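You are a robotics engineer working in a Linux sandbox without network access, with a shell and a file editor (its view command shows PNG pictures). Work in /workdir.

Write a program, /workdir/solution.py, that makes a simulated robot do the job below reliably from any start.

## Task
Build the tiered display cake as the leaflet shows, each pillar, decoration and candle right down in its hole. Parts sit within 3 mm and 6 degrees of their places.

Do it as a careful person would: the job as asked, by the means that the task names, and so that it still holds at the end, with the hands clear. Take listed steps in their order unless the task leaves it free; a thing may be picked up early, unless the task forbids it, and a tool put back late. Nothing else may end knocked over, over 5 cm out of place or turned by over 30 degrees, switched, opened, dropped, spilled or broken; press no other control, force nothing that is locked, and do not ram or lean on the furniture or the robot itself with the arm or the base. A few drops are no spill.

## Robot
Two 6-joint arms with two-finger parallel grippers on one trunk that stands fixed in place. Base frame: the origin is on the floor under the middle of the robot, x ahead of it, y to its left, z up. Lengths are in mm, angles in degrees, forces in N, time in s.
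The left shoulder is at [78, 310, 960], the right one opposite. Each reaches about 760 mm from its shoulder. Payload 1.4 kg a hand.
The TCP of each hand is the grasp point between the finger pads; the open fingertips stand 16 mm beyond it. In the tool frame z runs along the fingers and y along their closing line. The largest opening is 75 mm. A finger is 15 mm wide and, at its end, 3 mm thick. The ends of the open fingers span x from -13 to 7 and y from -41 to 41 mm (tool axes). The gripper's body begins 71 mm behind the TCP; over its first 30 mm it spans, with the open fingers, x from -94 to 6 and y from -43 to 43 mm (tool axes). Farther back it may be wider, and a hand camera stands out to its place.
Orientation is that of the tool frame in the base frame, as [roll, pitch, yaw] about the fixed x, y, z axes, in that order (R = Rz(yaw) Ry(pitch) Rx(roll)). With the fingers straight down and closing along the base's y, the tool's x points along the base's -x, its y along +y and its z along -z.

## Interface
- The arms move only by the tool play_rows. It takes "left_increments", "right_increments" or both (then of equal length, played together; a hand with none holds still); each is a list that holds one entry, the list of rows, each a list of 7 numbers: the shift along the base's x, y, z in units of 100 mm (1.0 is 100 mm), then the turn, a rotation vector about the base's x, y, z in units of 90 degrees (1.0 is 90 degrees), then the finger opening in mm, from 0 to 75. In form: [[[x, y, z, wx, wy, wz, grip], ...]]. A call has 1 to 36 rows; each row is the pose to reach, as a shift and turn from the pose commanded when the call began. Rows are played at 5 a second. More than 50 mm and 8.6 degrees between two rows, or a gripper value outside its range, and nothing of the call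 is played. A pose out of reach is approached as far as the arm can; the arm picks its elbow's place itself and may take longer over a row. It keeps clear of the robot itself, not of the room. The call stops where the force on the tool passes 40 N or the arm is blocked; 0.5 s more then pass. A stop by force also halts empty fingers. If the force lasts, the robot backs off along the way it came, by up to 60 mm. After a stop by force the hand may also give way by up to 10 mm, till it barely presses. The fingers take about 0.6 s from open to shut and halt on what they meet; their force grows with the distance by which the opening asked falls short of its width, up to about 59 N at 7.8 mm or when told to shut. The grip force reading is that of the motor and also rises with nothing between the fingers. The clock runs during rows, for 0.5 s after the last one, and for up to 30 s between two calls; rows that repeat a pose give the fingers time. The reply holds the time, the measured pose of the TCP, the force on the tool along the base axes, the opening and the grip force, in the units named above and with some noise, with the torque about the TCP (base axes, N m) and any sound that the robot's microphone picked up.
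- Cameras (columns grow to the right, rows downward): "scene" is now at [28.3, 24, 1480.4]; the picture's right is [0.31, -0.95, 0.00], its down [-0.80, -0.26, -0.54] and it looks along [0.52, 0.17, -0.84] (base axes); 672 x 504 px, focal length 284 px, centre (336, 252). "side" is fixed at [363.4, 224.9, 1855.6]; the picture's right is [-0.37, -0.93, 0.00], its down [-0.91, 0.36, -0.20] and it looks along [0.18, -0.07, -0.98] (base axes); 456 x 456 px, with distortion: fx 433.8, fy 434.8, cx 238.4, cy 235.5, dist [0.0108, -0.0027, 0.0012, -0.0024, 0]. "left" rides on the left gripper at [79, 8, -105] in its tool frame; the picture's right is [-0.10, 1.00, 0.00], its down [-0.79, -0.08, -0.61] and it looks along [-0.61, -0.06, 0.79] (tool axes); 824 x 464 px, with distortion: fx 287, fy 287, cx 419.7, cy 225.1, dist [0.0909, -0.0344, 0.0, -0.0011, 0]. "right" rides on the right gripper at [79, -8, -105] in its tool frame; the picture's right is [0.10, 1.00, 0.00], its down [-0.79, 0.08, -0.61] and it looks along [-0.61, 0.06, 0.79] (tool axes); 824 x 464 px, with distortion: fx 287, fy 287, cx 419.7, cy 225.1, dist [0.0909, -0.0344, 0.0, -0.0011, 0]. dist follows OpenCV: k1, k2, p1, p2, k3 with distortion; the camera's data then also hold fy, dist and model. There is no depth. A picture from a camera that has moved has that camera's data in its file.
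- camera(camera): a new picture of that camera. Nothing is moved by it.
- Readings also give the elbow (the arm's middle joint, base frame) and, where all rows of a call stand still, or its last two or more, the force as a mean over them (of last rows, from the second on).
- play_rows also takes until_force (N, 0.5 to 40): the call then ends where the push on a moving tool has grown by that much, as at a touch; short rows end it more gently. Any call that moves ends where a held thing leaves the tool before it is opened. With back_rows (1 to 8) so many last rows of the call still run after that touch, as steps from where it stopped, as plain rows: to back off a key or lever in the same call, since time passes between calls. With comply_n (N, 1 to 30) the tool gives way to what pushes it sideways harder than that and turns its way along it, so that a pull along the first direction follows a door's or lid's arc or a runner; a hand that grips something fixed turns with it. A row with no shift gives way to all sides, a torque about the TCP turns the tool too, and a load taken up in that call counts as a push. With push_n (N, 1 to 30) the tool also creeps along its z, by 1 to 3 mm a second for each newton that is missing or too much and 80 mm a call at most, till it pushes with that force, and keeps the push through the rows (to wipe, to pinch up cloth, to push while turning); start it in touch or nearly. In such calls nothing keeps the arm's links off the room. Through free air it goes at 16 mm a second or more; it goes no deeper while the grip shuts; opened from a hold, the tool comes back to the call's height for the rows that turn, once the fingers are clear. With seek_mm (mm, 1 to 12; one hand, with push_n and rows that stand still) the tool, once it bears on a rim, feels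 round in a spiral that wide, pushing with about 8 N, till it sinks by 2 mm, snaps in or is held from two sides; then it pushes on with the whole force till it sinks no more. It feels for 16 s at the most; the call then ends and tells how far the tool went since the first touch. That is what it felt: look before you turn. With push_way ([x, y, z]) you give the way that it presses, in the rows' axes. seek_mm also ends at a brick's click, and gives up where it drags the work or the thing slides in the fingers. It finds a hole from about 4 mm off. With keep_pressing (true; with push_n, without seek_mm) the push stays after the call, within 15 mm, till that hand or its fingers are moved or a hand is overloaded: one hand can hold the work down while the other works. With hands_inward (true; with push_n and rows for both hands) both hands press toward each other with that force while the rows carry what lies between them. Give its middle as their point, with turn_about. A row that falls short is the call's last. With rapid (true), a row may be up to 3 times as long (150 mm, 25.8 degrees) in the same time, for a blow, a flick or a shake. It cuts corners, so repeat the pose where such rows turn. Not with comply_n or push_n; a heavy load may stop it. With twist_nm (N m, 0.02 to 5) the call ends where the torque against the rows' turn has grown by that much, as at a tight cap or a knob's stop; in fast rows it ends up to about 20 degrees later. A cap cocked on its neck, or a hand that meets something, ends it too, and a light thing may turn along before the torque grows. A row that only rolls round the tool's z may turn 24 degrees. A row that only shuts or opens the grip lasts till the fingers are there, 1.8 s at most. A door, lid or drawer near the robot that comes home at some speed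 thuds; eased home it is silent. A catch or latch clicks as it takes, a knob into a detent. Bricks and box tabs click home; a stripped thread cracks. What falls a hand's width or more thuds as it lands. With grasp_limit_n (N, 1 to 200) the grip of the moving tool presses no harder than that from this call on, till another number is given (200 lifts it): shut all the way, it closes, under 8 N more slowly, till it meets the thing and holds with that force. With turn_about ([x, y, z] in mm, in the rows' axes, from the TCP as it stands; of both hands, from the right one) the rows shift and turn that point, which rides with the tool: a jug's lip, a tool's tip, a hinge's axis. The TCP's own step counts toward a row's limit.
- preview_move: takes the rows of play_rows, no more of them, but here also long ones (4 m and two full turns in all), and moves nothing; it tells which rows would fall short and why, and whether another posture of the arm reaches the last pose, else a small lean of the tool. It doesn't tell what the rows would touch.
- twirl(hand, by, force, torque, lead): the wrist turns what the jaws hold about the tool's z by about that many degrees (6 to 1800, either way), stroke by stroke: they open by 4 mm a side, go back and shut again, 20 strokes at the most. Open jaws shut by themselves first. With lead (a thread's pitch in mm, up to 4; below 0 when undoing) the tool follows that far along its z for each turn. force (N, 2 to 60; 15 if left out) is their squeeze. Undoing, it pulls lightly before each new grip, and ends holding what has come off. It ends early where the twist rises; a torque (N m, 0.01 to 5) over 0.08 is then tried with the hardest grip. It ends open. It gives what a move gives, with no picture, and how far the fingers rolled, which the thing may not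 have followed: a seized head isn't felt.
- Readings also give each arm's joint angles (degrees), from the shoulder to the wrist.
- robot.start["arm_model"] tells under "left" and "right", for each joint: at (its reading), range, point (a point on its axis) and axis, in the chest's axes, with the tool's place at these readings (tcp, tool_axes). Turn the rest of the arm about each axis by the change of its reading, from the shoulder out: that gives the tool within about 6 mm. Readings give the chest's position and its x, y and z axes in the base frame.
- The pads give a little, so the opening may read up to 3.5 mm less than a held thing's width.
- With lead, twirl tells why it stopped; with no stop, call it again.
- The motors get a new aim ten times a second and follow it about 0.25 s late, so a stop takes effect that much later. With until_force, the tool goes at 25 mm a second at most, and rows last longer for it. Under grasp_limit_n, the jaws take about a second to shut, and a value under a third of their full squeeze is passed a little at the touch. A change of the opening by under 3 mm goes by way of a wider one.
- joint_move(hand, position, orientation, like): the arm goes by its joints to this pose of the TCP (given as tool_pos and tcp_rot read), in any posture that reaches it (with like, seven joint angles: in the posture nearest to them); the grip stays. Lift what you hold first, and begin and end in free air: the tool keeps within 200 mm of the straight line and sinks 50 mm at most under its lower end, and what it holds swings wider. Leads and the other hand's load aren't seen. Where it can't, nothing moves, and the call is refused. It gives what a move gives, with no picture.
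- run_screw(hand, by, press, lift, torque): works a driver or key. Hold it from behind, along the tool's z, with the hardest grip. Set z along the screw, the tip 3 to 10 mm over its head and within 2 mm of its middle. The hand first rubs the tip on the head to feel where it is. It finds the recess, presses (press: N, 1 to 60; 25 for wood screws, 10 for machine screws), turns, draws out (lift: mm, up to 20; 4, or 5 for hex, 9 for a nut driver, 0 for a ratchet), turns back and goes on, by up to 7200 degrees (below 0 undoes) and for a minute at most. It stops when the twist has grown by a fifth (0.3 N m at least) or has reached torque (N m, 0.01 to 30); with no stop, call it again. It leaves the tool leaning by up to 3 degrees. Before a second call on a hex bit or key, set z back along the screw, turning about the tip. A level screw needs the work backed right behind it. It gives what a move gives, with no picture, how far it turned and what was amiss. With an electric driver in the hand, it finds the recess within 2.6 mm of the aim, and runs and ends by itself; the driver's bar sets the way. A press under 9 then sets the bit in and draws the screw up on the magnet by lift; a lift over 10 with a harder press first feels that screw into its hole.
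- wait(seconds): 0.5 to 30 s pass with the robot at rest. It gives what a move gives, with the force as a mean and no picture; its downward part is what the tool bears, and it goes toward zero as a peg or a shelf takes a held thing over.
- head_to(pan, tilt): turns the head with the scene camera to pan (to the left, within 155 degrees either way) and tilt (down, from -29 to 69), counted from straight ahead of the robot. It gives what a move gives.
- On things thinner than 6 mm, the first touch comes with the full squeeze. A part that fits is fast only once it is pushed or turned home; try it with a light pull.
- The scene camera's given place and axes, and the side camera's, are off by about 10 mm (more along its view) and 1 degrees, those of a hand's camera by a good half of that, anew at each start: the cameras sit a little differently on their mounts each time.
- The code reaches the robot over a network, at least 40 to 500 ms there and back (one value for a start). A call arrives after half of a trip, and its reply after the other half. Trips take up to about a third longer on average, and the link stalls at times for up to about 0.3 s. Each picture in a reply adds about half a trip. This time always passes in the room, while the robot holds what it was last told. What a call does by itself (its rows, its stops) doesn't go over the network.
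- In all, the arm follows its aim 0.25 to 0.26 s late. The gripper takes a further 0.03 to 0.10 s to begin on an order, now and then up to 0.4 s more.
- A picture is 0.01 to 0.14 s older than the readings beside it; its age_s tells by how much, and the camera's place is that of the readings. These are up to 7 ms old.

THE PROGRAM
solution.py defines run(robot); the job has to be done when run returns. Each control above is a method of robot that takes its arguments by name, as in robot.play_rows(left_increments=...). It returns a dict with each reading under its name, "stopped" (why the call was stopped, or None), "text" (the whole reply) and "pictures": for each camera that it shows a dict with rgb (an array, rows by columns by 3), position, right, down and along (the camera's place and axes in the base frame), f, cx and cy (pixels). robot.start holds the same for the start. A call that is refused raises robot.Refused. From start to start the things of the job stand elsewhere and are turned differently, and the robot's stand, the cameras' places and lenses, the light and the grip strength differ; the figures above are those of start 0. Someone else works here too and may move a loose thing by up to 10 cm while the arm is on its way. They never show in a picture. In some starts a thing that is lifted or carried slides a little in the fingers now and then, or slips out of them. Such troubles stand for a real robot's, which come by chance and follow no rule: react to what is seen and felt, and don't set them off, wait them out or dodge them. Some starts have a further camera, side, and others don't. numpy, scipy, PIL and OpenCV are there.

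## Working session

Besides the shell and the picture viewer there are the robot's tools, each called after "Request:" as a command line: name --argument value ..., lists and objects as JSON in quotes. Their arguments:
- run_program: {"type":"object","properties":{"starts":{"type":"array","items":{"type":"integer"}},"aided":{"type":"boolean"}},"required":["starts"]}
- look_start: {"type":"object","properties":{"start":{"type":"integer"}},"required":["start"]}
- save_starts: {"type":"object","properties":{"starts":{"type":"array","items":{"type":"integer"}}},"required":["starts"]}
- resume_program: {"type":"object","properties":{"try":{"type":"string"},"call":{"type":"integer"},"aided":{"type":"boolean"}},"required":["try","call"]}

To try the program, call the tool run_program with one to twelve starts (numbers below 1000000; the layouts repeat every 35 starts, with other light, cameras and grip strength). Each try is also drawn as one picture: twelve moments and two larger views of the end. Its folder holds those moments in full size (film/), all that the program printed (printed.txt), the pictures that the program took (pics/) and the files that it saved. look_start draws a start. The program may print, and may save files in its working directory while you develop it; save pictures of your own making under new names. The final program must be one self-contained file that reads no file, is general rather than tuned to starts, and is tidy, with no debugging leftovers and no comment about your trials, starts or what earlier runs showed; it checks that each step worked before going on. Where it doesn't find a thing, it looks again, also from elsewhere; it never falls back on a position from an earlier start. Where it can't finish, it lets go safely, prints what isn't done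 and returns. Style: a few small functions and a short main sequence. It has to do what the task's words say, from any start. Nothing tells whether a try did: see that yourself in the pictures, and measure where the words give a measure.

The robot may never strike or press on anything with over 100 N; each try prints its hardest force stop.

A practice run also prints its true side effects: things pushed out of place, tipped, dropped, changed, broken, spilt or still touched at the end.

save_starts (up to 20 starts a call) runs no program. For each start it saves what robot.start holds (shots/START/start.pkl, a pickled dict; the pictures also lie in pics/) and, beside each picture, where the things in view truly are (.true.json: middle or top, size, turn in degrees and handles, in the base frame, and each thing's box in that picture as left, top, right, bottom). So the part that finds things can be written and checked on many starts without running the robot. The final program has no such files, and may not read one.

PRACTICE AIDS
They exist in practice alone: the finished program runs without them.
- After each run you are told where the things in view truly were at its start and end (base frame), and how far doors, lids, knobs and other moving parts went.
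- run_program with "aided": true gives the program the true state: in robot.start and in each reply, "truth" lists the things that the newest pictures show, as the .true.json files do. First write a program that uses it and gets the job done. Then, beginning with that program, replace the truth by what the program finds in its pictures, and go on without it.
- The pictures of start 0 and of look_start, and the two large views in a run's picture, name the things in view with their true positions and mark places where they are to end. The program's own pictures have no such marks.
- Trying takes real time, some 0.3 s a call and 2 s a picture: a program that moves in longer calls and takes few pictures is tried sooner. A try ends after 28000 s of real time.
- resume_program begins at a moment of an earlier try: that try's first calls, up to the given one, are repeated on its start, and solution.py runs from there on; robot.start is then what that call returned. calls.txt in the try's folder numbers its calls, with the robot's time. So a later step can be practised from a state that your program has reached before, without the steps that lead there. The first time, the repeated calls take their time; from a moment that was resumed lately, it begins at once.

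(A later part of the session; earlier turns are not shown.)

```bash
cd /workdir; cat src/a_geometry.py src/e_kinematics.py src/e_room.py src/f_arm.py
```

```text
from dataclasses import dataclass, field
from functools import lru_cache
from itertools import product

import cv2
import numpy as np
from scipy.linalg import block_diag
from scipy.spatial import ConvexHull
from scipy.spatial.transform import Rotation

# ---------------------------------------------------------------- geometry
# Poses are 4 x 4 matrices; lengths are in mm and angles in degrees.

UP = np.array([0.0, 0.0, 1.0])


def pose(place=(0, 0, 0), turn=(0, 0, 0)):
    """The pose with this origin and this rotation vector."""
    result = np.eye(4)
    result[:3, :3] = Rotation.from_rotvec(turn, degrees=True).as_matrix()
    result[:3, 3] = place
    return result


def upright(place, yaw=0.0):
    return pose(place, (0, 0, yaw))


def tool_pose(place, heading, lean):
    """The fingers close level and lean from straight down toward the heading."""
    return upright(place, heading) @ pose(turn=(0, 180 - lean, 0))


def inverse(frame):
    return np.linalg.inv(frame)


def apply(frame, points):
    return np.asarray(points, float) @ frame[:3, :3].T + frame[:3, 3]


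def origin(frame):
    return frame[:3, 3].copy()


def shifted(frame, by):
    result = frame.copy()
    result[:3, 3] += by
    return result


def nudged(frame, step):
    """The frame shifted by step[:3] and turned about its origin by step[3:]."""
    result = pose(turn=step[3:]) @ frame
    result[:3, 3] = frame[:3, 3] + step[:3]
    return result


def step_between(start, end):
    turn = Rotation.from_matrix(end[:3, :3] @ start[:3, :3].T).as_rotvec(degrees=True)
    return np.r_[origin(end) - origin(start), turn]


def unit(vectors):
    vectors = np.asarray(vectors, float)
    return vectors / np.maximum(np.linalg.norm(vectors, axis=-1, keepdims=True), 1e-9)


def length(vector):
    return float(np.linalg.norm(vector))


def bearing(vector):
    return float(np.degrees(np.arctan2(vector[1], vector[0])))


def yaw_of(frame):
    return bearing(frame[:3, 0])


def angle_between(a, b):
    return float(np.degrees(np.arccos(np.clip(unit(a) @ unit(b), -1, 1))))


def wrapped(angle, period=360):
    return (angle + period / 2) % period - period / 2


def circle(count):
    angles = np.linspace(0, 2 * np.pi, count, endpoint=False)
    return np.c_[np.cos(angles), np.sin(angles), np.zeros(count)]


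# ---------------------------------------------------------------- kinematics
# Joints: swing, shoulder, elbow, wrist pitch, wrist yaw, roll.

UPPER_ARM, FOREARM, WRIST_LINK, SHOULDER_OFFSET = 264.0, 252.3, 74.0, 20.0
LOWEST, HIGHEST = np.array([[-150, -90, 8, -71, -85, -115], [150, 100, 145, 99, 85, 115]])
WRIST_IN_TOOL = np.array([-44.0, 0.0, -166.4])


def arm_joints(base, tool):
    """The joint angles for a tool pose, and how far the arm is from its limits there."""
    wrist, (x, y, z) = apply(tool, WRIST_IN_TOOL) - base, tool[:3, :3].T
    swing = np.arctan2(wrist[1], wrist[0])
    ahead, across = np.array([[np.cos(swing), np.sin(swing), 0], [-np.sin(swing), np.cos(swing), 0]])
    pitch = np.arctan2(z @ ahead, z[2]) % (2 * np.pi)
    out = wrist @ ahead - SHOULDER_OFFSET - WRIST_LINK * np.sin(pitch)
    high = wrist[2] - WRIST_LINK * np.cos(pitch)
    span = np.hypot(out, high)
    elbow = np.arccos(np.clip((span ** 2 - UPPER_ARM ** 2 - FOREARM ** 2) / (2 * UPPER_ARM * FOREARM), -1, 0.99))
    shoulder = np.arctan2(out, high) - np.arctan2(FOREARM * np.sin(elbow), UPPER_ARM + FOREARM * np.cos(elbow))
    unrolled = ahead * np.cos(pitch) - UP * np.sin(pitch)
    joints = np.degrees([swing, shoulder, elbow, pitch - shoulder - elbow, np.arcsin(np.clip(z @ across, -1, 1)),
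                         np.arctan2(-unrolled @ y, unrolled @ x)])
    wrist_spare = np.minimum(joints - LOWEST, HIGHEST - joints)[3:].min() - 4
    return joints, min(UPPER_ARM + FOREARM - span, 3 * (HIGHEST[2] - joints[2]), 3 * wrist_spare)


def arm_tool(base, joints):
    """The tool pose for these joint angles."""
    frame = upright(base, joints[0]) @ pose((SHOULDER_OFFSET, 0, 0))
    for angle, link in zip(joints[1:4], (UPPER_ARM, FOREARM, WRIST_LINK)):
        frame = frame @ pose(turn=(0, angle, 0)) @ pose((0, 0, link))
    return frame @ pose(turn=(-joints[4], 0, 0)) @ pose(turn=(0, 0, joints[5])) @ pose(-WRIST_IN_TOOL)


def link_points(base, joints):
    """Points along the middle of the forearm and the wrist."""
    pitch = np.radians(np.cumsum(joints[1:4]))
    links = np.c_[np.sin(pitch), np.zeros(3), np.cos(pitch)] * [[UPPER_ARM], [FOREARM], [WRIST_LINK]]
    elbow, end, wrist = apply(upright(base, joints[0]), links.cumsum(0) + (SHOULDER_OFFSET, 0, 0))
    return np.vstack([np.linspace(elbow, end, 6), wrist])


# ---------------------------------------------------------------- room to move

TRUNK = np.eye(4), [(45, 170, 40, 600, 1500)]


def solids_of(things):
    return [(inverse(thing.frame), thing.kind.solids) for thing in things]


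def clouds(frames, points):
    return np.array([apply(frame, points) for frame in frames])


def clearance(cloud, solids, most=30.0, floor=TABLE_TOP):
    """For each set of points, its least distance from the table and the solids."""
    least, square = np.minimum(cloud[..., 2].min(1) - floor, most), (cloud ** 2).sum(-1)
    for back, prisms in solids:
        bound = max(length((depth + radius, width + radius, max(-low, high))) for depth, width, radius, low, high in prisms)
        middle = origin(inverse(back))
        which, near = np.nonzero(square - 2 * cloud @ middle + middle @ middle < (bound + most) ** 2)
        x, y, z = apply(back, cloud[which, near]).T
        for depth, width, radius, low, high in prisms:
            x_out, y_out = abs(x) - depth, abs(y) - width
            out = np.hypot(x_out.clip(0), y_out.clip(0)) + np.maximum(x_out, y_out).clip(max=0) - radius
            over = np.maximum(low - z, z - high)
            np.minimum.at(least, which, np.hypot(out.clip(0), over.clip(0)) + np.maximum(out, over).clip(max=0))
    return least


# ---------------------------------------------------------------- the arms

FRICTION = np.array([0.25, 0.9, 0.7, 0.55, 0.48, 0.37])     # how far each joint trails its command
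SHAKE = FRICTION * (1, 1, -1, 1, 1, 1)                      # frees every joint but hardly moves the tool
STIFFNESS = np.array([80, 80, 80, 10, 10, 10])              # N m for each radian that it trails
MOST_ROWS = 36


class Trouble(Exception):
    """A step did not work."""


class Lost(Trouble):
    """A thing is not where it was."""

    def __init__(self, thing):
        super().__init__(f'the {thing.kind.name} is not where it was')
        self.thing = thing


class Fallen(Trouble):
    """A part is neither in the hand nor in its place."""

    def __init__(self, part):
        super().__init__(f'a {part.kind.name} has fallen')
        self.part = part


def plain_numbers(values):
    return np.asarray(values, float).tolist()


def straight_path(start, goal, pace=25.0, turn=4.5):
    step = step_between(start, goal)
    count = int(max(1, np.ceil(length(step[:3]) / pace), np.ceil(length(step[3:]) / turn)))
    return [nudged(start, step * (k + 1) / count) for k in range(count)]


class Arm:
    """One arm. Its frame is the tool's true pose: the reading, corrected by what its camera has seen."""

    def __init__(self, robot, side):
        self.robot, self.side, self.children = robot, side, []
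        self.base = np.array([60.0, 300.0 if side == 'left' else -300.0, 960.0])
        self.read(robot.start)
        self.command, self.opening = self.reading, 75.0
        self.offset, self.twist = np.zeros(3), np.eye(4)
        self.camera = self.mount = inverse(self.reading) @ camera_pose(robot.start['pictures'][side])

    def read(self, reply):
        self.reading = pose(reply[f'{self.side}_tool_pos'])
        self.reading[:3, :3] = Rotation.from_euler('xyz', reply[f'{self.side}_tcp_rot'], degrees=True).as_matrix()
        self.gap = reply[f'{self.side}_finger_gap']

    @property
    def frame(self):
        return shifted(self.reading @ self.twist, self.offset)

    def lineage(self):
        return [self]

    def correct(self, frame):
        self.offset = origin(frame) - origin(self.reading)
        self.twist[:3, :3] = self.reading[:3, :3].T @ frame[:3, :3]

    def solve(self, goal):
        return arm_joints(self.base, shifted(goal, -self.offset) @ self.twist.T)

    def joints(self, goal):
        return np.clip(self.solve(goal)[0], LOWEST, HIGHEST)

    def reaches(self, goal, slack=4):
        return self.solve(goal)[1] > slack

    def tipped(self, goal, pivot):
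        """The goal, tipped toward the shoulder about a point by the few degrees that it takes to reach it."""
        axis = unit(np.cross(pivot - self.base, UP))
        frames = [pose(pivot, tilt * axis) @ pose(-pivot) @ goal for tilt in np.arange(0, 4.1, 0.5)]
        return next((frame for frame in frames if self.joints(frame)[2] > 13), frames[-1])

    def frame_at(self, joints):
        return shifted(arm_tool(self.base, joints) @ self.twist, self.offset)

    def play(self, postures, **options):
        """Commands these joint angles in turn; tells whether all of them were played."""
        commands = [self.command]
        for joints in postures:
            commands += straight_path(commands[-1], arm_tool(self.base, np.clip(joints, LOWEST - 2, HIGHEST + 2)), 48, 8.4)
        for first in range(1, len(commands), MOST_ROWS):
            part = commands[first:first + MOST_ROWS]
            rows = [plain_numbers([*step_between(self.command, goal) / np.repeat([100, 90], 3), self.opening])
                    for goal in part]
            reply = self.robot.play_rows(**{f'{self.side}_increments': [rows]}, **options)
            self.read(reply)
            self.reply = reply
            if reply['stopped'] or 'short by' in reply['text']:
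                self.command = self.reading
                return False
            self.command = part[-1]
        return True

    def give(self, joints, force):
        """How far the joints yield when the fingertips exert this force."""
        tips = np.array([apply(arm_tool(self.base, joints + turn), TIP) for turn in np.vstack([np.zeros(6), np.eye(6)])])
        return np.degrees(np.degrees((tips[1:] - tips[0]) @ force / 1000) / STIFFNESS)

    def lead(self, joints, force=np.zeros(3)):
        """How far the joints' command has to be ahead of them, to bear the load and to exert this force."""
        force = force + UP * sum(thing.kind.weight for thing in self.children)
        return self.give(joints, force) if force.any() else np.zeros(6)

    def follow(self, path, force=np.zeros(3)):
        """Takes the tool through these poses, leading each joint by its friction and by its give."""
        last, postures = self.joints(self.frame), []
        drag = np.clip(arm_joints(self.base, self.command)[0] - last - self.lead(last), -FRICTION, FRICTION)
        for goal in path:
            joints = self.joints(goal)
            drag = np.where(abs(joints - last) > 0.03, np.sign(joints - last) * FRICTION, drag)
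            postures.append(joints + drag + self.lead(joints, force))
            last = joints
        return self.play(postures + postures[-1:])

    def move(self, goal, pace=25.0):
        return self.follow(straight_path(self.frame, goal, pace))

    def settle(self, goal, within=0.9, tries=3):
        """Brings the tool exactly to a pose nearby, with a fading shake that lets the joints slip."""
        count = 28 if within < 1.5 else 10
        swings = np.r_[np.linspace(2.1, 0.2, count) * (-1) ** np.arange(count), 0, 0]
        joints = self.joints(goal)
        for _ in range(tries):
            self.play(joints + self.lead(joints) + np.outer(swings, SHAKE))
            miss = step_between(self.frame_at(joints), self.frame)
            size = length(miss[:3])
            self.command = nudged(self.command, miss * min(np.clip(size / 4, 0.35, 0.9), 12 / (size + 0.1)))
            LOG('   settle', miss)
            if length(miss[:3] * (1, 1, 0.4)) < within:
                break

    def drift(self, point):
        """How far a point of the tool strays sideways for each millimetre of a dip."""
        out = (point - self.base) * (1, 1, 0)
        return unit(out) * (point[2] - self.base[2]) / (length(out) - SHOULDER_OFFSET)

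    def dip(self, depth):
        """Lowers the tool by the shoulder alone, so that no other joint slips."""
        joints = arm_joints(self.base, self.command)[0]
        angle = np.degrees(depth / length((origin(self.frame) - self.base)[:2])) + FRICTION[1]
        self.play([joints + (0, turn, 0, 0, 0, 0) for turn in np.r_[np.linspace(0.5, angle, 6), angle]])

    def grip(self, opening, **options):
        self.opening = float(np.clip(opening, 0, 75))
        self.play([arm_joints(self.base, self.command)[0]] * 3, **options)

    def picture(self):
        """A picture taken with the arm at rest."""
        for _ in range(3):
            picture = self.robot.camera(camera=self.side)['pictures'][self.side]
            if length(picture['position'] - origin(self.reading @ self.mount)) < 0.8:
                break
            LOG('NOTE moving', picture['position'] - origin(self.reading @ self.mount))
            self.read(self.robot.wait(seconds=0.7))
        return picture

    def look(self):
        picture = self.picture()
        return Shot(picture, self.frame @ self.camera)

    def clouds(self, frames, gap=None):
        """Points on the arm, the hand and what it holds, for each of these tool poses."""
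        held = [apply(thing.local, circle(12) * (radius + depth, radius + width, 0) + z * UP)
                for thing in self.children for depth, width, radius, *heights in thing.kind.solids for z in heights]
        hand = np.vstack([hand_points(self.gap if gap is None else gap, self.side), *held])
        skin = 38 * np.vstack([circle(6), -UP])
        links = [(link_points(self.base, self.joints(frame))[:, None] + skin).reshape(-1, 3) for frame in frames]
        return np.concatenate([clouds(frames, hand), links], 1)

    def solids(self, frame=None):
        """The arm, as something for the other one to keep away from."""
        frame = self.frame if frame is None else frame
        links = [(pose(-point), discs((45, -45, 45))) for point in link_points(self.base, self.joints(frame))]
        return links + [(inverse(frame), [(0, 30, 25, -60, 20)]),
                        (inverse(frame @ pose((-40, 0, 0))), [(20, 5, 45, -200, -40)]),
                        (inverse(frame @ pose((55, 0, 0))), [(25, 0, 28, -140, -85)])]
```

```bash
cd /workdir; cat src/g_world.py src/h_plan.py
```

```text
# ---------------------------------------------------------------- the scene

GOOD_SHARE, FAIR_SHARE = 0.45, 0.35


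class World:
    """The two arms and all that is known to stand on the table."""

    def __init__(self, robot):
        self.robot = robot
        self.left, self.right = self.arms = Arm(robot, 'left'), Arm(robot, 'right')
        self.things = []

    def other(self, arm):
        return self.right if arm is self.left else self.left

    def standing(self, but=()):
        """All things that no hand holds."""
        return [member for thing in self.things if not thing.parent for member in thing.family() if member not in but]

    def screens(self, seen):
        """All that may hide these things."""
        hands = [entry for arm in self.arms for entry in moved(hand_solids(arm.gap), arm.frame)]
        held = [thing for arm in self.arms for thing in arm.children if thing not in seen]
        return hands + model_of(held + self.standing(but=seen))


def own_model(thing):
    return model_of(thing.family(), thing.frame)


def find_on_table(world, shot, thing, centres, yaws=(0,)):
    """Searches the squares round these centres; tells whether the thing is there."""
    frames = [upright((x, y, TABLE_TOP + thing.kind.stand), yaw) for x, y in centres for yaw in yaws]
    found = search(shot, own_model(thing), frames, spread((8, 8, 2), 0.5, 8), world.screens(thing.family()))
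    if thing.kind.period == 90:
        found = fit_turn(shot, own_model(thing), found.frame, spread(3, 1, 4), world.screens(thing.family()), 45)
    LOG('find', thing.kind.name, origin(found.frame), yaw_of(found.frame), found.share, found.count)
    if found.share < 0.5:
        return False
    thing.put(upright((*origin(found.frame)[:2], TABLE_TOP + thing.kind.stand), yaw_of(found.frame)), None)
    return True


def agree(world, arm, shot, thing, slip, turn, leading=True):
    """Brings the thing, the arm and the arm's picture into agreement; tells whether they do agree.

    The thing stands level at a known height, which corrects the arm. Where it is on
    the table is taken from a leading arm, while a helping arm is itself corrected.
    """
    guess, model, screens = thing.frame, own_model(thing), world.screens(thing.family())
    free = spread((slip + 2, slip + 2, 0), 0, turn + 1) * leading
    own = spread((0.1, 0.1, slip / 2 + 2), slip / 6 + 1, 0.05) if leading else spread(slip, slip / 4, slip / 3)
    doubt = free + carried(own, arm.frame, guess)
    found = fit_widely(shot, model, guess, doubt, screens, 7 * slip)
    for start in [found.frame @ shift for shift in thing.kind.repeats if slip >= 10]:
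        other = fit(shot, model, guess, doubt, screens, start=start)
        LOG('   repeat', found.worth, other.worth)
        if other.worth > found.worth + 0.03:
            found = other
    if turn > 5 and thing.kind.period == 90:
        found = fit_turn(shot, model, found.frame, doubt, screens, min(45, 2 * turn))
    LOG('  sight', arm.side, thing.kind.name, step_between(guess, found.frame), 'share %.2f' % found.share, found.count)
    if found.share < 0.6: SEEN(shot, moved(model, found.frame), screens, thing.kind.name, found.frame)
    if found.share < GOOD_SHARE or found.count < 50:
        return False
    step = free @ np.linalg.solve(doubt, step_between(guess, found.frame))
    thing.put(nudged(guess, step), None)
    shot.frame = thing.frame @ inverse(found.frame) @ shot.frame
    arm.correct(shot.frame @ inverse(arm.camera))
    return True


def find_nearby(world, shot, thing):
    centres = origin(thing.frame)[:2] + box_corners((-80, 80), (-80, 80), [0])[:, :2]
    turns = range(-40, 41, 10) if thing.kind.period == 360 else (0,)
    return find_on_table(world, shot, thing, centres, np.add(turns, yaw_of(thing.frame)))


def sight(world, arm, thing, slip, turn):
    """A picture that agrees with a thing on the table."""
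    shot = arm.look()
    if not agree(world, arm, shot, thing, slip, turn):
        raise Lost(thing)
    return shot


def find_again(world, arm, thing):
    """Looks for a thing round where it was, from several sides if need be."""
    last_seen = thing.frame
    for side in (0, 35, -35):
        travel(world, arm, lookout(arm, origin(last_seen), side))
        shot = arm.look()
        if agree(world, arm, shot, thing, 10, 25) or find_nearby(world, shot, thing) and agree(world, arm, shot, thing, 8, 25):
            return
        thing.put(last_seen, None)
    raise Trouble(f'the {thing.kind.name} was not found again')


def adjust(world, shots, things, doubts, reaches=(7, 5, 3.5, 2.5, 2)):
    """Corrects arms and things all at once, each within its doubt, till the things fit all the arms' pictures.

    Tells for each arm and thing which points of the visible outline lie on edges.
    """
    prior = block_diag(*map(np.linalg.inv, doubts.values()))
    gone = np.zeros(len(prior))
    for reach in reaches:
        evidence, rows = {}, []
        for (arm, shot), thing in product(shots.items(), things):
            shot.frame, members = arm.frame @ arm.camera, thing.family(but=things)
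            seen = evidence[arm, thing] = Evidence(shot, model_of(members), world.screens(members), reach)
            signs = [(body in thing.lineage()) - (body is arm) for body in doubts]
            rows.append(np.hstack([sign * seen.jacobian(body.frame) for sign, body in zip(signs, doubts)]))
        step = robust_step(evidence.values(), np.vstack(rows), prior, -gone, reach)
        gone += step
        for body, nudge in zip(doubts, step.reshape(-1, 6)):
            body.correct(nudged(body.frame, nudge))
    for body, nudge in zip(doubts, gone.reshape(-1, 6)): LOG('    moved', getattr(body, 'side', None) or body.kind.name, nudge)
    LOG('  adjust', *['%s/%s %.2f(%d)' % (a.side[0], t.kind.name, e.matches().sum() / max(1, len(e.points)), len(e.points)) for (a, t), e in evidence.items()])
    for shot in shots.values(): SEEN(shot, model_of([m for t in things for m in t.family(but=things)]), world.screens([m for t in things for m in t.family()]), things[-1].kind.name, things[-1].frame)
    return {key: seen.matches() for key, seen in evidence.items()}


def refuted(matches, share=FAIR_SHARE):
    return len(matches) >= 20 and matches.mean() < share


def lookout(arm, place, side):
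    """A pose from which the hand's camera sees a place from above and afar."""
    heading = bearing(place - arm.base) + side
    return via(arm, tool_pose(apply(upright((*place[:2], TABLE_TOP), heading), (-190, 0, 290)), heading, 25), 0, 0)


# ---------------------------------------------------------------- travelling

def pulled_in(arm, frame, by):
    return shifted(frame, -by * unit((origin(frame) - arm.base) * (1, 1, 0)))


def via(arm, frame, height, back):
    """A pose within reach, above this one and drawn back toward the shoulder."""
    frame = pulled_in(arm, shifted(frame, UP * max(0, height - frame[2, 3])), back)
    for _ in range(30):
        if arm.joints(frame)[2] > 14:
            break
        frame = pulled_in(arm, frame, 5)
    return arm.frame_at(arm.joints(frame))


def joint_path(arm, start, goal):
    first, last = arm.joints(start), arm.joints(goal)
    count = len(straight_path(start, goal)) + 1
    return [arm.frame_at(joints) for joints in np.linspace(first, last, count + 1)[1:]]


def travel(world, arm, goal, margin=18.0):
    """Takes the hand to a pose on the lowest way that is clear."""
    solids, start = solids_of(world.standing()) + world.other(arm).solids() + [TRUNK], arm.frame
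    ends = clearance(arm.clouds([start, goal]), solids)
    best, low = None, min(start[2, 3], goal[2, 3])
    for rise, back in sorted(product(range(0, 330, 30), (0, 60, 130)), key=sum):
        first, second = via(arm, start, low + rise, back), via(arm, goal, low + rise, back)
        path = straight_path(start, first) + joint_path(arm, first, second) + straight_path(second, goal)
        path = [arm.frame_at(arm.joints(frame)) for frame in path]
        away = np.array([[length(origin(frame) - origin(end)) for end in (start, goal)] for frame in path])
        spare = (clearance(arm.clouds(path), solids) - np.minimum((ends - 3 + away / 12).min(1), margin)).min()
        if best is None or spare > best[0]:
            best = spare, path
        if spare >= 0:
            break
    LOG('  travel', arm.side, origin(goal), 'rise', rise, back, 'spare %.1f' % best[0], ends, len(best[1]))
    if best[0] < -10 or not arm.follow(best[1]):
        raise Trouble(f'the {arm.side} hand found no free way')


def resting_pose(arm):
    sign = np.sign(arm.base[1])
    return tool_pose(arm.base + (170, sign * 230, 90), sign * 50, 25)


def rest(world, arm):
    if length(origin(arm.frame) - origin(resting_pose(arm))) > 40:
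        travel(world, arm, resting_pose(arm))


def calibrate(arm):
    """Finds the hand's camera on its mount, with the fingers against the bare wall."""
    stated, best = arm.camera, 0.0
    for lean, height in ((70, 140), (85, 200), (45, 100)):
        arm.move(tool_pose(arm.base + (430, np.sign(arm.base[1]) * 120, height), 0, lean))
        camera, share = camera_on_tool(arm.picture(), stated, 75)
        LOG('calib', arm.side, share, step_between(stated, camera))
        if share > best:
            arm.camera, best = camera, share
        if best > 0.85:
            return


def table_edge(shot, cake):
    """How far ahead of the robot the table begins, in front of the cake."""
    ahead, across = cake[0] - np.arange(130.0, 340), cake[1] + np.arange(-250.0, 200, 5)
    colours = shot.colours(shot.project(box_corners(ahead, across, [TABLE_TOP])).reshape(len(ahead), -1, 2))
    return ahead[2 + abs(colours[4:] - colours[:-4]).sum(-1).clip(0, 30).mean(1).argmax()]


def survey(world, things):
    """Finds the things with the head's camera, from several sides if need be."""
    table = list(product((440, 600, 760), range(-320, 700, 160)))
    for pan, tilt in ((15, 52), (35, 48), (-8, 50), (15, 40)):
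        world.robot.head_to(pan=pan, tilt=tilt)
        picture = world.robot.camera(camera='scene')['pictures']['scene']
        shot = Shot(picture, camera_pose(picture))
        for thing in things:
            yaws = range(-30, 31, 10) if thing.kind.period == 360 else (0,)
            if thing not in world.things and find_on_table(world, shot, thing, table, yaws):
                world.things.append(thing)
        if all(thing in world.things for thing in things):
            return shot
    raise Trouble('not found: ' + ', '.join(thing.kind.name for thing in things if thing not in world.things))


# ---------------------------------------------------------------- choosing a grasp

LEANS = np.arange(10, 76, 5)
HEADINGS = np.arange(0, 360, 7.5)
HOVER = 5.0         # how far a peg's tip stands over its hole while it is lined up
CHANCE = np.random.default_rng(0)


@dataclass
class Plan:
    arm: Arm
    part: Thing
    grasp: np.ndarray       # the tool in the part's frame
    parent: Thing
    seat: np.ndarray        # the part in its new parent's frame
    room: float
    score: float


def grasp_on(kind, heading, lean):
    return tool_pose(kind.grip * UP, heading, lean) @ pose(-np.array(kind.pinch))


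@lru_cache
def all_grasps(kind):
    return np.array([[grasp_on(kind, heading, lean) for heading in HEADINGS] for lean in LEANS])


def wide_open(kind):
    return min(75, kind.width + 20)


def just_open(kind):
    return min(75, kind.width + 7)


def room_table(world, arm, part, frame, gap, lifts):
    """The hand's clearance, and how easy its posture is, for each lean and heading on a part at this pose."""
    solids = solids_of(world.standing(but=part.family())) + [TRUNK]
    room, ease = np.full((2, len(LEANS), len(HEADINGS)), -99.0)
    for row, (lean, tools) in enumerate(zip(LEANS, frame @ all_grasps(part.kind))):
        fine = [column for column, tool in enumerate(tools)
                if arm.reaches(shifted(tool, lifts[-1] * UP)) and arm.reaches(tool)]
        if fine:
            room[row, fine] = np.min([clearance(arm.clouds([shifted(tools[column], lift * UP) for column in fine], gap), solids)
                                      for lift in lifts], 0)
            for column in fine:
                joints, slack = arm.solve(tools[column])
                ease[row, column] = min(slack, 30) / 8 - abs(joints[4]) / 50 - abs(lean - 42) / 25
    return room, ease


def sight_table(world, arm, kind, seat):
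    """For each lean and heading, whether the hand's camera sees the hole while the part stands over it."""
    eyes = (shifted(seat, (kind.peg + HOVER) * UP) @ all_grasps(kind) @ arm.camera)[..., :3, 3]
    mouth = apply(seat, (kind.bottom + kind.peg + 2) * UP)
    return ~hidden(mouth, eyes.reshape(-1, 3), model_of(world.standing())).reshape(eyes.shape[:2])


def allowed_turns(part, parent):
    """Which headings on the part go with which headings on its place."""
    if not part.kind.period:
        return np.ones((len(HEADINGS),) * 2, bool)
    pairs = (HEADINGS[:, None] - HEADINGS) % max(part.kind.period, 180) == 0
    return pairs & (abs(wrapped(HEADINGS, 180)) < 16)[:, None] if part.kind is HEART else pairs


def best_plan(world, parts, parent, place, variety):
    """The arm, part and grasp with the most room, both at the part and at its place."""
    kind, seat, plans = parts[0].kind, parent.frame @ pose(place), []
    for arm in world.arms:
        lifts = (min(8, kind.peg / 2), kind.peg + HOVER + 3)
        there, ease_there = room_table(world, arm, parts[0], seat, just_open(kind), lifts)
        ease_there += 4 * sight_table(world, arm, kind, seat) + CHANCE.normal(0, variety, len(HEADINGS))
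        for part in parts:
            here, ease_here = room_table(world, arm, part, part.frame, wide_open(kind), (4, part.sunk + 8))
            ease_here += CHANCE.normal(0, variety, len(HEADINGS))
            room = np.where(allowed_turns(part, parent), np.minimum(here[:, :, None], there[:, None, :]), -99)
            score = (3 * room.clip(max=6) + room.clip(max=14)
                     + (here.clip(max=14)[:, :, None] + there.clip(max=14)[:, None, :]) / 4
                     + ease_here[:, :, None] + ease_there[:, None, :])
            lean, first, second = np.unravel_index(score.argmax(), score.shape)
            plans.append(Plan(arm, part, grasp_on(kind, HEADINGS[first], LEANS[lean]), parent,
                              upright(place, HEADINGS[second] - HEADINGS[first]), room[lean, first, second], score.max()))
            plans[-1].note = (LEANS[lean], wrapped(HEADINGS[first]), wrapped(HEADINGS[second]), here[lean, first], there[lean, second])
    return max(plans, key=lambda plan: plan.score)


def working_place(world, cake):
    """Where the cake is within easy reach, wholly on the table and clear of the racks."""
    x = max(world.table_edge + 130, 455)
    places = [np.array([x, y, cake.frame[2, 3]]) for y in cake.frame[1, 3] + np.arange(-120, 121, 10)]
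    rim, others = circle(36) * 118 - 60 * UP, solids_of(world.standing(but=cake.family()))

    def worth(place):
        way = [pose(spot) for spot in np.linspace(origin(cake.frame), place, 6)[1:]]
        room = clearance(clouds(way, rim), others, 50, floor=0)
        return min(room.min(), 15) * 5 + room[-1] - abs(place[1] - 190) / 8
    return max(places, key=worth)
```

```bash
cd /workdir; cat src/i_pick.py src/j_place.py
```

```text
# ---------------------------------------------------------------- picking up

ARM_DOUBT = spread(2, 0.7, 0.7)


def in_its_place(part):
    return spread(0.6, 0.2 if part.kind.stand else 1.5, 0.7)


def in_the_hand(arm, part, slide=1.0, depth=0.25):
    """How a held part may have slid and swung between the pads; depth is along the hand camera's view."""
    view = unit((part.kind.pinch - origin(arm.camera)) * (1, 0, 1))
    axes = np.kron(np.eye(2), arm.frame[:3, :3] @ np.c_[np.cross((0, 1, 0), view), (0, 1, 0), view])
    doubt = np.diag(np.array([2 * slide, 0.5, depth, 0.8, 3 * slide, 0.8]) ** 2)
    return carried(axes @ doubt @ axes.T, arm.frame @ pose(part.kind.pinch), part.frame)


def locate(world, arm, part, slip, turn):
    """Sights what a part stands in, and then the part itself."""
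    shot = sight(world, arm, part.root, slip, turn)
    if part.parent:
        adjust(world, {arm: shot}, [part.root, part], {arm: ARM_DOUBT, part: in_its_place(part)}, (5, 3.5, 2.5, 2))


def stands_as_planned(world, plan):
    """Looks at the part from well above; tells whether it stands where the plan has it."""
    arm, part, before = plan.arm, plan.part, plan.part.frame
    rest(world, world.other(arm))
    tool = part.frame @ plan.grasp
    travel(world, arm, via(arm, tool, tool[2, 3] + 110, 70))
    sight(world, arm, part.root, 11, 6)
    return length(origin(part.frame) - origin(before)) < 12


def find_in_hand(world, arm, shot, part):
    """Finds a held part anew, in case it has slid between the fingers."""
    screens = world.screens([part])
    fits = [fit(shot, part.kind.model, part.frame, in_the_hand(arm, part, slide), screens, search)
            for slide, search in ((1, 0), (3, 30))]
    found = max(fits, key=lambda each: each.share - 0.1 * (each is not fits[0]))
    LOG('  in hand', step_between(part.frame, found.frame), [(round(float(f.share), 2), f.count) for f in fits])
    if found.share > FAIR_SHARE and found.count > 25:
        part.correct(found.frame)


def holds(arm, kind):
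    return -5 < arm.gap - kind.width < 4


def check_hold(arm, part):
    if arm.gap < min(3.0, part.kind.width / 2):
        raise Fallen(part)


def grasp(world, arm, part, hold):
    """Closes the hand on a part, with the tool at this pose in the part's frame."""
    kind = part.kind
    above = kind.top - kind.grip + 22

    def tool(lift):
        return arm.tipped(shifted(part.frame @ hold, lift * UP), apply(part.frame, kind.grip * UP) + lift * UP)

    arm.grip(wide_open(kind))
    travel(world, arm, tool(above + 10))
    locate(world, arm, part, 7, 3)
    arm.follow(straight_path(arm.frame, tool(above), 8) + straight_path(tool(above), tool(4), 10))
    locate(world, arm, part, 3, 1)
    arm.settle(tool(0), within=1.2)
    LOG(' grasp miss', step_between(part.frame @ hold, arm.frame))
    before = arm.frame
    arm.grip(0, grasp_limit_n=kind.squeeze)
    LOG(' gripped', kind.name, arm.gap, step_between(before, arm.frame), arm.reply[arm.side + '_finger_force'])
    if not holds(arm, kind):
        let_go(arm, kind)
        raise Lost(part)


def let_go(arm, kind):
    arm.grip(max(just_open(kind), arm.gap + 6))
    arm.move(via(arm, arm.frame, arm.frame[2, 3] + kind.top - kind.grip + 22, 0), pace=8)


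def pick(world, plan):
    arm, part = plan.arm, plan.part
    rest(world, world.other(arm))
    grasp(world, arm, part, plan.grasp)
    rise = part.sunk + 15
    part.put(part.frame, arm)
    part.local = shifted(part.local, (0, -apply(part.local, part.kind.grip * UP)[1], 0))
    top = arm.tipped(shifted(arm.frame, rise * UP), origin(part.frame) + rise * UP)
    arm.move(top, pace=6)
    LOG(' lifted', arm.gap, step_between(top, arm.frame), np.array(arm.reply[arm.side + '_contact_force']))
    check_hold(arm, part)
    find_in_hand(world, arm, arm.look(), part)


# ---------------------------------------------------------------- putting in place

def seat_of(plan, lift=0.0):
    return shifted(plan.parent.frame @ plan.seat, lift * UP)


def tool_for(plan, lift):
    """The tool's pose with the held part this far over its seat."""
    seat = seat_of(plan, lift)
    return plan.arm.tipped(seat @ inverse(plan.part.local), apply(seat, plan.part.kind.bottom * UP))


def tip_offset(plan):
    """Where the part's lower end is, counted from where it belongs."""
    tip = plan.part.kind.bottom * UP
    return apply(plan.part.frame, tip) - apply(seat_of(plan), tip)


def viewpoints(helper, target, downs):
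    """Poses within reach from which a hand's camera looks down on a point at these angles."""
    for turn, down, far, skew in product(range(-45, 46, 15), downs, (220, 280, 350, 430), (0, -20, 20)):
        heading = bearing(target - helper.base) + turn
        eye = apply(upright(target, heading) @ pose(turn=(0, down, 0)), (-far, 0, 0))
        frame = tool_pose(eye, heading + skew, 72 - down) @ pose(-origin(helper.camera))
        if helper.reaches(frame, 10):
            yield frame


def side_view(world, plan, lift, variety):
    """A pose from which the other hand's camera sees the part this far over its seat, across the first one's view."""
    arm, helper, kind = plan.arm, world.other(plan.arm), plan.part.kind
    tool, hovering = tool_for(plan, lift), seat_of(plan, lift)
    target = apply(hovering, kind.bottom * UP)
    # Only the holes in its top show how the pink tier is turned.
    frames = list(viewpoints(helper, target, (35, 45) if kind is PINK_TIER else (10, 22, 35)))
    if not frames:
        return None
    cloud = helper.clouds(frames)
    first_arm = arm.solids(tool_for(plan, 0)) + arm.solids(tool_for(plan, kind.peg + 60))
    clear = ((clearance(cloud, solids_of(world.standing()) + [(inverse(hovering), kind.solids), TRUNK], 40) > 30)
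             & (clearance(cloud, first_arm, 60) > 48))
    marks = apply(hovering, [(x, y, z) for x, y, _ in 5 * circle(4) for z in np.linspace(kind.bottom, kind.top, 5)])
    screens = moved(hand_solids(arm.gap), tool) + model_of(world.standing())

    def worth(frame):
        eye = origin(frame @ helper.camera)
        across = np.cross(unit(target - eye), unit(target - origin(tool @ arm.camera)))
        return length(across) * np.mean(~hidden(eye, marks, screens)) ** 2 * 500 / (length(target - eye) + 200)
    worths = np.array([worth(frame) if free else 0 for frame, free in zip(frames, clear)])
    LOG(' side view', lift, len(frames), worths.max())
    if worths.max() < 0.2:
        return None
    return frames[(worths * CHANCE.normal(1, variety / 8, len(frames))).argmax()]


def align(world, plan, shots):
    """Roughly aligns the arms with the cake; drops the helper's picture if it does not agree."""
    arm, part, root = plan.arm, plan.part, plan.parent.root
    find_in_hand(world, arm, shots[arm], part)
    agreed = [each for each, shot in shots.items() if agree(world, each, shot, root, 10, 3, leading=each is arm)]
    if not agreed:
        raise Lost(root)
    if arm not in agreed:
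        doubt = carried(spread(8, 2, 3), arm.frame, part.frame)
        found = fit_widely(shots[agreed[0]], part.kind.model, part.frame, doubt, world.screens([part]), 35)
        LOG('  held by helper', step_between(part.frame, found.frame), found.share, found.count)
        arm.correct(found.frame @ inverse(part.local))
    return {each: shot for each, shot in shots.items() if each is arm or each in agreed}


def watch(world, plan, eyes, afresh=False):
    """Measures the held part and its place with these arms' cameras; tells how far its lower end is off."""
    arm, part, parent, root = plan.arm, plan.part, plan.parent, plan.parent.root
    check_hold(arm, part)
    shots = {each: each.look() for each in eyes}
    for rough in (afresh, True):
        if rough:
            shots = align(world, plan, shots)
        stereo = any(len(visible_outline(shot, model_of([part]), world.screens([part]))[0]) > 25
                     for each, shot in shots.items() if each is not arm)
        doubts = {each: ARM_DOUBT for each in shots} | {part: in_the_hand(arm, part, depth=2 if stereo else 0.25)}
        if parent is not root:
            doubts[parent] = in_its_place(parent)
        matches = adjust(world, shots, [*dict.fromkeys([root, parent, part])], doubts)
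        if not any(refuted(matches[each, part]) or refuted(np.r_[matches[each, root], matches[each, parent]], GOOD_SHARE)
                   for each in shots):
            break
        LOG('POOR')
    if refuted(np.concatenate([matches[each, part] for each in shots]), 0.25):
        raise Trouble(f'the {part.kind.name} is not to be seen in the hand')
    LOG(' tip', tip_offset(plan), 'tilt', step_between(seat_of(plan), part.frame)[3:])
    return tip_offset(plan)


def line_up(world, plan, eyes):
    """Brings the part's lower end right over its hole."""
    arm, kind = plan.arm, plan.part.kind
    aim = (kind.peg + HOVER) * UP - arm.drift(apply(seat_of(plan), kind.bottom * UP)) * HOVER
    for _ in range(5):
        arm.settle(shifted(tool_for(plan, aim[2]), aim * (1, 1, 0)))
        miss = length((watch(world, plan, eyes) - aim) * (1, 1, 0.3))
        if miss < 1.2:
            return
    if miss > 3:
        raise Trouble(f'the {kind.name} could not be brought over its place')


def lowest_lift(world, plan):
    """How far over its seat the part is when the opening fingers are about to touch something."""
    lifts = np.arange(0.0, plan.part.kind.peg - 3)
    frames = [tool_for(plan, lift) for lift in lifts]
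    cloud = clouds(frames, hand_points(just_open(plan.part.kind), plan.arm.side))
    clear = clearance(cloud, solids_of(world.standing())) > 1
    return lifts[clear.argmax()] if clear.any() else lifts[-1]


def insert(world, plan, eyes):
    """Lowers the part into its hole; tells whether it went in."""
    arm, peg = plan.arm, plan.part.kind.peg
    line_up(world, plan, eyes)
    arm.dip(HOVER + 10)
    off = watch(world, plan, eyes)
    if off[2] < peg - 3 and length(off[:2]) < 4:
        lift = lowest_lift(world, plan)
        arm.move(tool_for(plan, lift), pace=5)
        arm.settle(tool_for(plan, lift), within=2, tries=1)
        off = watch(world, plan, eyes)
        if off[2] < min(lift + 4, peg - 3) and length(off[:2]) < 4:
            return True
    arm.move(tool_for(plan, peg + HOVER + 3), pace=6)
    return False


def check_seat(world, plan, eyes):
    """Makes sure that the part which was let go sits right down in its place."""
    part, shots = plan.part, {each: each.look() for each in eyes}
    for place_doubt, tilt, reaches in (((1, 1, 3), 2.5, (8, 5, 3.5, 2.5, 2)), ((4, 4, 12), 8, (30, 22, 15, 10, 7, 5, 3, 2))):
        part.correct(seat_of(plan))
        doubts = {each: ARM_DOUBT for each in eyes} | {part: spread(place_doubt, tilt / (2.5 if part.kind.stand else 1), 2)}
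        matches = adjust(world, shots, [part.root, part], doubts, reaches)
        off, seen = step_between(seat_of(plan), part.frame), np.concatenate([matches[each, part] for each in eyes])
        LOG('SEATED', part.kind.name, seen.mean() if len(seen) else -1, len(seen), off)
        if not refuted(seen, GOOD_SHARE):
            break
    if refuted(seen):
        raise Fallen(part)
    if off[2] > 2.5 or length(off[:2]) > 3 or length(off[3:5]) > 5:
        raise Trouble(f'the {part.kind.name} does not sit right')
    part.correct(seat_of(plan))


def place(world, plan, variety):
    arm, part, helper = plan.arm, plan.part, world.other(plan.arm)
    kind = part.kind
    for lift in (kind.peg + HOVER, kind.peg + 60):
        view = side_view(world, plan, lift, variety)
        if view is not None:
            break
    travel(world, arm, via(arm, tool_for(plan, max(lift, kind.peg + 25)), 0, 0))
    eyes = [arm] if view is None else [arm, helper]
    if helper in eyes:
        travel(world, helper, view)
    watch(world, plan, eyes, afresh=True)
    arm.move(tool_for(plan, kind.peg + HOVER + 5), pace=8)
    if not any(insert(world, plan, eyes) for _ in range(3)):
        raise Trouble(f'the {kind.name} did not go into its place')
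    part.put(seat_of(plan), plan.parent)
    let_go(arm, kind)
    check_seat(world, plan, eyes)


def empty_places(world, parent, kind):
    """The parent's places that still lack a part of this kind, the farthest first."""
    taken = [origin(child.local)[:2] for child in parent.children if child.kind is kind]
    empty = [spot for spot in parent.kind.places[kind] if all(length(at - spot[:2]) > 15 for at in taken)]
    return sorted(empty, key=lambda spot: -length(apply(parent.frame, spot) - world.left.base))


def back_off(world, arm):
    """Lifts a hand out of whatever it is close to."""
    if clearance(arm.clouds([arm.frame]), solids_of(world.standing()))[0] < 25:
        arm.move(via(arm, arm.frame, arm.frame[2, 3] + 50, 0), pace=8)


def recover(world, arm, trouble):
    """Gets the hands clear after a mishap, and finds again what was lost."""
    back_off(world, arm)
    rest(world, world.other(arm))
    if isinstance(trouble, Fallen):
        raise trouble
    if isinstance(trouble, Lost):
        looking = world.other(arm) if any(held.kind.stand for held in arm.children) else arm
        rest(world, world.other(looking))
        find_again(world, looking, trouble.thing.root)
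        rest(world, world.other(arm))


def install(world, parent, kind, spot):
    """Takes a part of this kind to a place on the parent, trying again after a mishap."""
    parts = [thing for thing in world.standing() if thing.kind is kind and thing.root is not parent.root]
    plan, mishap = None, None
    for variety in (0, 0.5, 1, 1.5, 2, 2):
        try:
            if mishap:
                recover(world, plan.arm, mishap)
            if not (plan and plan.arm.children):
                plan = best_plan(world, parts, parent, spot, variety)
                LOG('PLAN', kind.name, plan.arm.side, np.array(plan.note), origin(plan.part.frame))
                if not stands_as_planned(world, plan):
                    plan = best_plan(world, parts, parent, spot, variety)
                    LOG('REPLAN', kind.name, plan.arm.side, np.array(plan.note), origin(plan.part.frame))
                if plan.room < -3:
                    break
                pick(world, plan)
                parts = [plan.part]
            return place(world, plan, variety)
        except Trouble as trouble:
            LOG('TROUBLE', trouble)
            CHECK(world, 'trouble')
            mishap = trouble
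    raise Trouble(f'a {kind.name} could not be put in its place')


def fill(world, parent, kind):
    for spot in empty_places(world, parent, kind):
        install(world, parent, kind, spot)
        CHECK(world, kind.name)
```

```bash
cd /workdir; cat src/k_shift.py src/z_main.py w/dev.py w/build.sh w/resume.sh
```

```text
# ---------------------------------------------------------------- shifting the cake

SLIDING = 3.0       # N


def draw_near(world, cake):
    """Draws the large tier within easy reach, by the bell in its middle."""
    arm, bell = world.left, cake.children[0]
    goal = working_place(world, cake)
    hold = inverse(bell.frame) @ pose(origin(bell.frame)) @ grasp_on(BELL, bearing(goal - arm.base), 40)
    rest(world, world.right)
    grasp(world, arm, bell, hold)
    for _ in range(3):
        way = (goal - origin(cake.frame)) * (1, 1, 0)
        if length(way) < 8:
            break
        start, path = arm.frame, straight_path(arm.frame, shifted(arm.frame, way), 6)
        arm.follow(path, SLIDING * unit(way) - UP)
        arm.move(arm.frame)
        cake.put(shifted(cake.frame, (origin(arm.frame) - origin(start)) * (1, 1, 0)), None)
        sight(world, arm, cake, 8, 4)
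        LOG('DRAWN', origin(cake.frame), yaw_of(cake.frame), 'goal', goal)
    let_go(arm, BELL)


def pushing_pose(cake, heading):
    """Both open fingertips touch the large tier's side."""
    return tool_pose(apply(upright(origin(cake.frame), heading), (-90, 0, -20)), heading, 47) @ pose((4.7, 0, -16))


def level(heading):
    return upright((0, 0, 0), heading)[:3, 0]


def pushing_heading(arm, cake, way):
    """The heading nearest to the way at which the arm gets behind the cake."""
    def cost(heading):
        behind = shifted(pushing_pose(cake, heading), -25 * level(heading))
        slack = min(arm.solve(shifted(behind, rise * UP))[1] for rise in (0, 50, 100, 150))
        return abs(wrapped(heading - bearing(way))) + 10 * max(0, 20 - slack)
    return min(np.arange(-60, 61, 5.0), key=cost)


def push_once(world, arm, cake):
    """Pushes the cake one stroke toward where it stood."""
    heading = pushing_heading(arm, cake, origin(world.home) - origin(cake.frame))
    travel(world, arm, shifted(pushing_pose(cake, heading), -25 * level(heading)))
    sight(world, arm, cake, 12, 5)
    way, start = origin(world.home) - origin(cake.frame), pushing_pose(cake, heading)
    skew = wrapped(bearing(way) - heading)
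    ahead = level(heading + np.clip(skew, -12, 12))
    stroke = np.clip(way @ ahead, 0, 90 if abs(skew) < 25 else 60)
    arm.move(shifted(start, -6 * level(heading)), pace=10)
    arm.follow(straight_path(arm.frame, shifted(start, stroke * ahead), 5), SLIDING * ahead)
    cake.correct(shifted(cake.frame, (origin(arm.frame) - origin(start)) @ ahead * ahead))
    arm.move(shifted(arm.frame, -25 * level(heading)), pace=10)
    sight(world, arm, cake, 12, 10)
    LOG('PUSHED', heading, origin(cake.frame), yaw_of(cake.frame), 'home', origin(world.home), yaw_of(world.home))


def push_home(world, cake):
    """Pushes the finished cake back to where it stood."""
    arm, mishap = world.left, None
    rest(world, world.right)
    arm.grip(75)
    for _ in range(6):
        if length(origin(world.home) - origin(cake.frame)) < 18:
            return
        try:
            if mishap:
                recover(world, arm, mishap)
            mishap = push_once(world, arm, cake)
        except Trouble as trouble:
            LOG('TROUBLE', trouble)
            mishap = trouble
    if length(origin(world.home) - origin(cake.frame)) > 35:
        raise Trouble('the cake is not back where it stood')


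def prepare(world):
    for arm in world.arms:
        calibrate(arm)
        arm.follow(joint_path(arm, arm.frame, resting_pose(arm)))
    things = [Thing(LARGE_TIER), Thing(PINK_TIER), Thing(SMALL_TIER), full_rack(HIGH_RACK), full_rack(LOW_RACK)]
    world.table_edge = table_edge(survey(world, things), origin(things[0].frame))
    world.things = things
    find_again(world, world.left, things[0])
    world.home = things[0].frame


def build(world):
    if not world.things:
        prepare(world)
        CHECK(world, 'prepared')
    cake, pink, small = world.things[:3]
    if empty_places(world, cake, BELL):
        fill(world, cake, BELL)
        draw_near(world, cake)
        CHECK(world, 'drawn')
    fill(world, cake, PILLAR)
    fill(world, cake, ROSE)
    fill(world, cake, PINK_TIER)
    fill(world, pink, SMALL_TIER)
    fill(world, pink, HOLDER)
    for holder in [child for child in pink.children if child.kind is HOLDER]:
        fill(world, holder, CANDLE)
    fill(world, small, HEART)
    push_home(world, cake)
    for arm in world.arms:
        rest(world, arm)
    CHECK(world, 'END')


def run(robot):
    world = START(robot)
    try:
        build(world)
    except Trouble as trouble:
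        LOG('TROUBLE final', trouble)
        CHECK(world, 'gave up')
        print('Not done:', trouble)

import pickle, time, base64, os, traceback
_T0=time.time(); _C=[0]; _CLK=[0]
def LOG(*a):
    with np.printoptions(suppress=True,precision=1,linewidth=200,floatmode='fixed'): print(*[('%.2f'%x if isinstance(x,float) else x) for x in a],file=open('log.txt','a'))
_N=[0]
def SEEN(shot,model,screens,name,at):
    _N[0]+=1; pix=visible_outline(shot,model,screens)[1]
    pickle.dump(dict(name=name,rgb=cv2.imencode('.jpg',shot.rgb.astype(np.uint8)[...,::-1],[1,97])[1],frame=shot.frame,focal=shot.focal,centre=shot.centre,dist=shot.dist,pix=pix,frames=[at]),open('seen%04d.pkl'%_N[0],'wb')); LOG('      #%d'%_N[0])
class _Counted:
    def __init__(s,r): s.r=r; s.start=r.start; s.Refused=r.Refused
    def __getattr__(s,n):
        def f(**k):
            _C[0]+=1; out=getattr(s.r,n)(**k); _CLK[0]=out.get('time_s',_CLK[0])
            if out.get('stopped'): LOG('STOPPED',_C[0],out['stopped'])
            if n=='play_rows' and 'short by' in out['text']: LOG('SHORT',_C[0],[l for l in out['text'].splitlines() if 'short by' in l])
            for l in out['text'].splitlines():
                if n!='preview_move' and any(w in l.lower() for w in ('sound','heard','thud','click')): LOG('SOUND',_C[0],l)
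            if 0 and 'sound' in out and out['sound']: LOG('SOUND',_C[0],out['sound'])
            return out
        return f
_KINDS=lambda:{k.name:k for k in globals().values() if isinstance(k,Kind)}
def CHECK(world,name):
    every=[]
    for t in world.things+[c for a in world.arms for c in a.children]:
        every+=[m for m in t.family() if m not in every]
    ix=lambda p: None if p is None else p.side if isinstance(p,Arm) else every.index(p)
    st=dict(call=_C[0],things=[(t.kind.name,t.local,ix(t.parent)) for t in every],roots=[every.index(t) for t in world.things],
        arms=[{k:v for k,v in vars(a).items() if k not in('robot','children','root','reply')} for a in world.arms],
        rest={k:v for k,v in vars(world).items() if k not in('robot','left','right','arms','things')})
    pickle.dump(st,open('state%04d.pkl'%_C[0],'wb')); LOG('CHECK',name,'call',_C[0],'sim',_CLK[0],'real %.0f cpu %.0f'%(time.time()-_T0,time.process_time()))
RESUME=None
def START(robot):
    if not RESUME: return World(_Counted(robot))
    st=pickle.loads(base64.b64decode(RESUME)); W=World.__new__(World); W.robot=_Counted(robot); _C[0]=st['call']; W.arms=[]
    for d in st['arms']:
        a=Arm.__new__(Arm); vars(a).update(d,robot=W.robot,children=[]); W.arms.append(a)
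    W.left,W.right=W.arms=tuple(W.arms); K=_KINDS(); every=[Thing(K[n]) for n,_,_ in st['things']]
    for t,(n,l,p) in zip(every,st['things']):
        t.local=l; t.parent=None if p is None else getattr(W,p) if isinstance(p,str) else every[p]
        if t.parent: t.parent.children.append(t)
    W.things=[every[i] for i in st['roots']]; vars(W).update(st['rest']); return W
#!/bin/bash
# build.sh [extra file]: solution = sources + dev helpers + extra
cd /workdir; cat src/[a-y]_*.py w/dev.py ${1:-src/z_main.py} > solution.py; python3 -m pyflakes solution.py 2>/dev/null | head; python3 -c "import ast;ast.parse(open('/workdir/solution.py').read())"
#!/bin/bash
# resume.sh RUN CALL [extra]: build with that state
cd /workdir; w/build.sh $3; python3 - "$1" "$2" <<'PY'
import sys,glob,base64
f=sorted(glob.glob('/workdir/runs/%s*'%sys.argv[1]))[0]+'/state%04d.pkl'%int(sys.argv[2])
s=open('/workdir/solution.py').read().replace('RESUME=None','RESUME=%r'%base64.b64encode(open(f,'rb').read())); open('/workdir/solution.py','w').write(s)
PY
```

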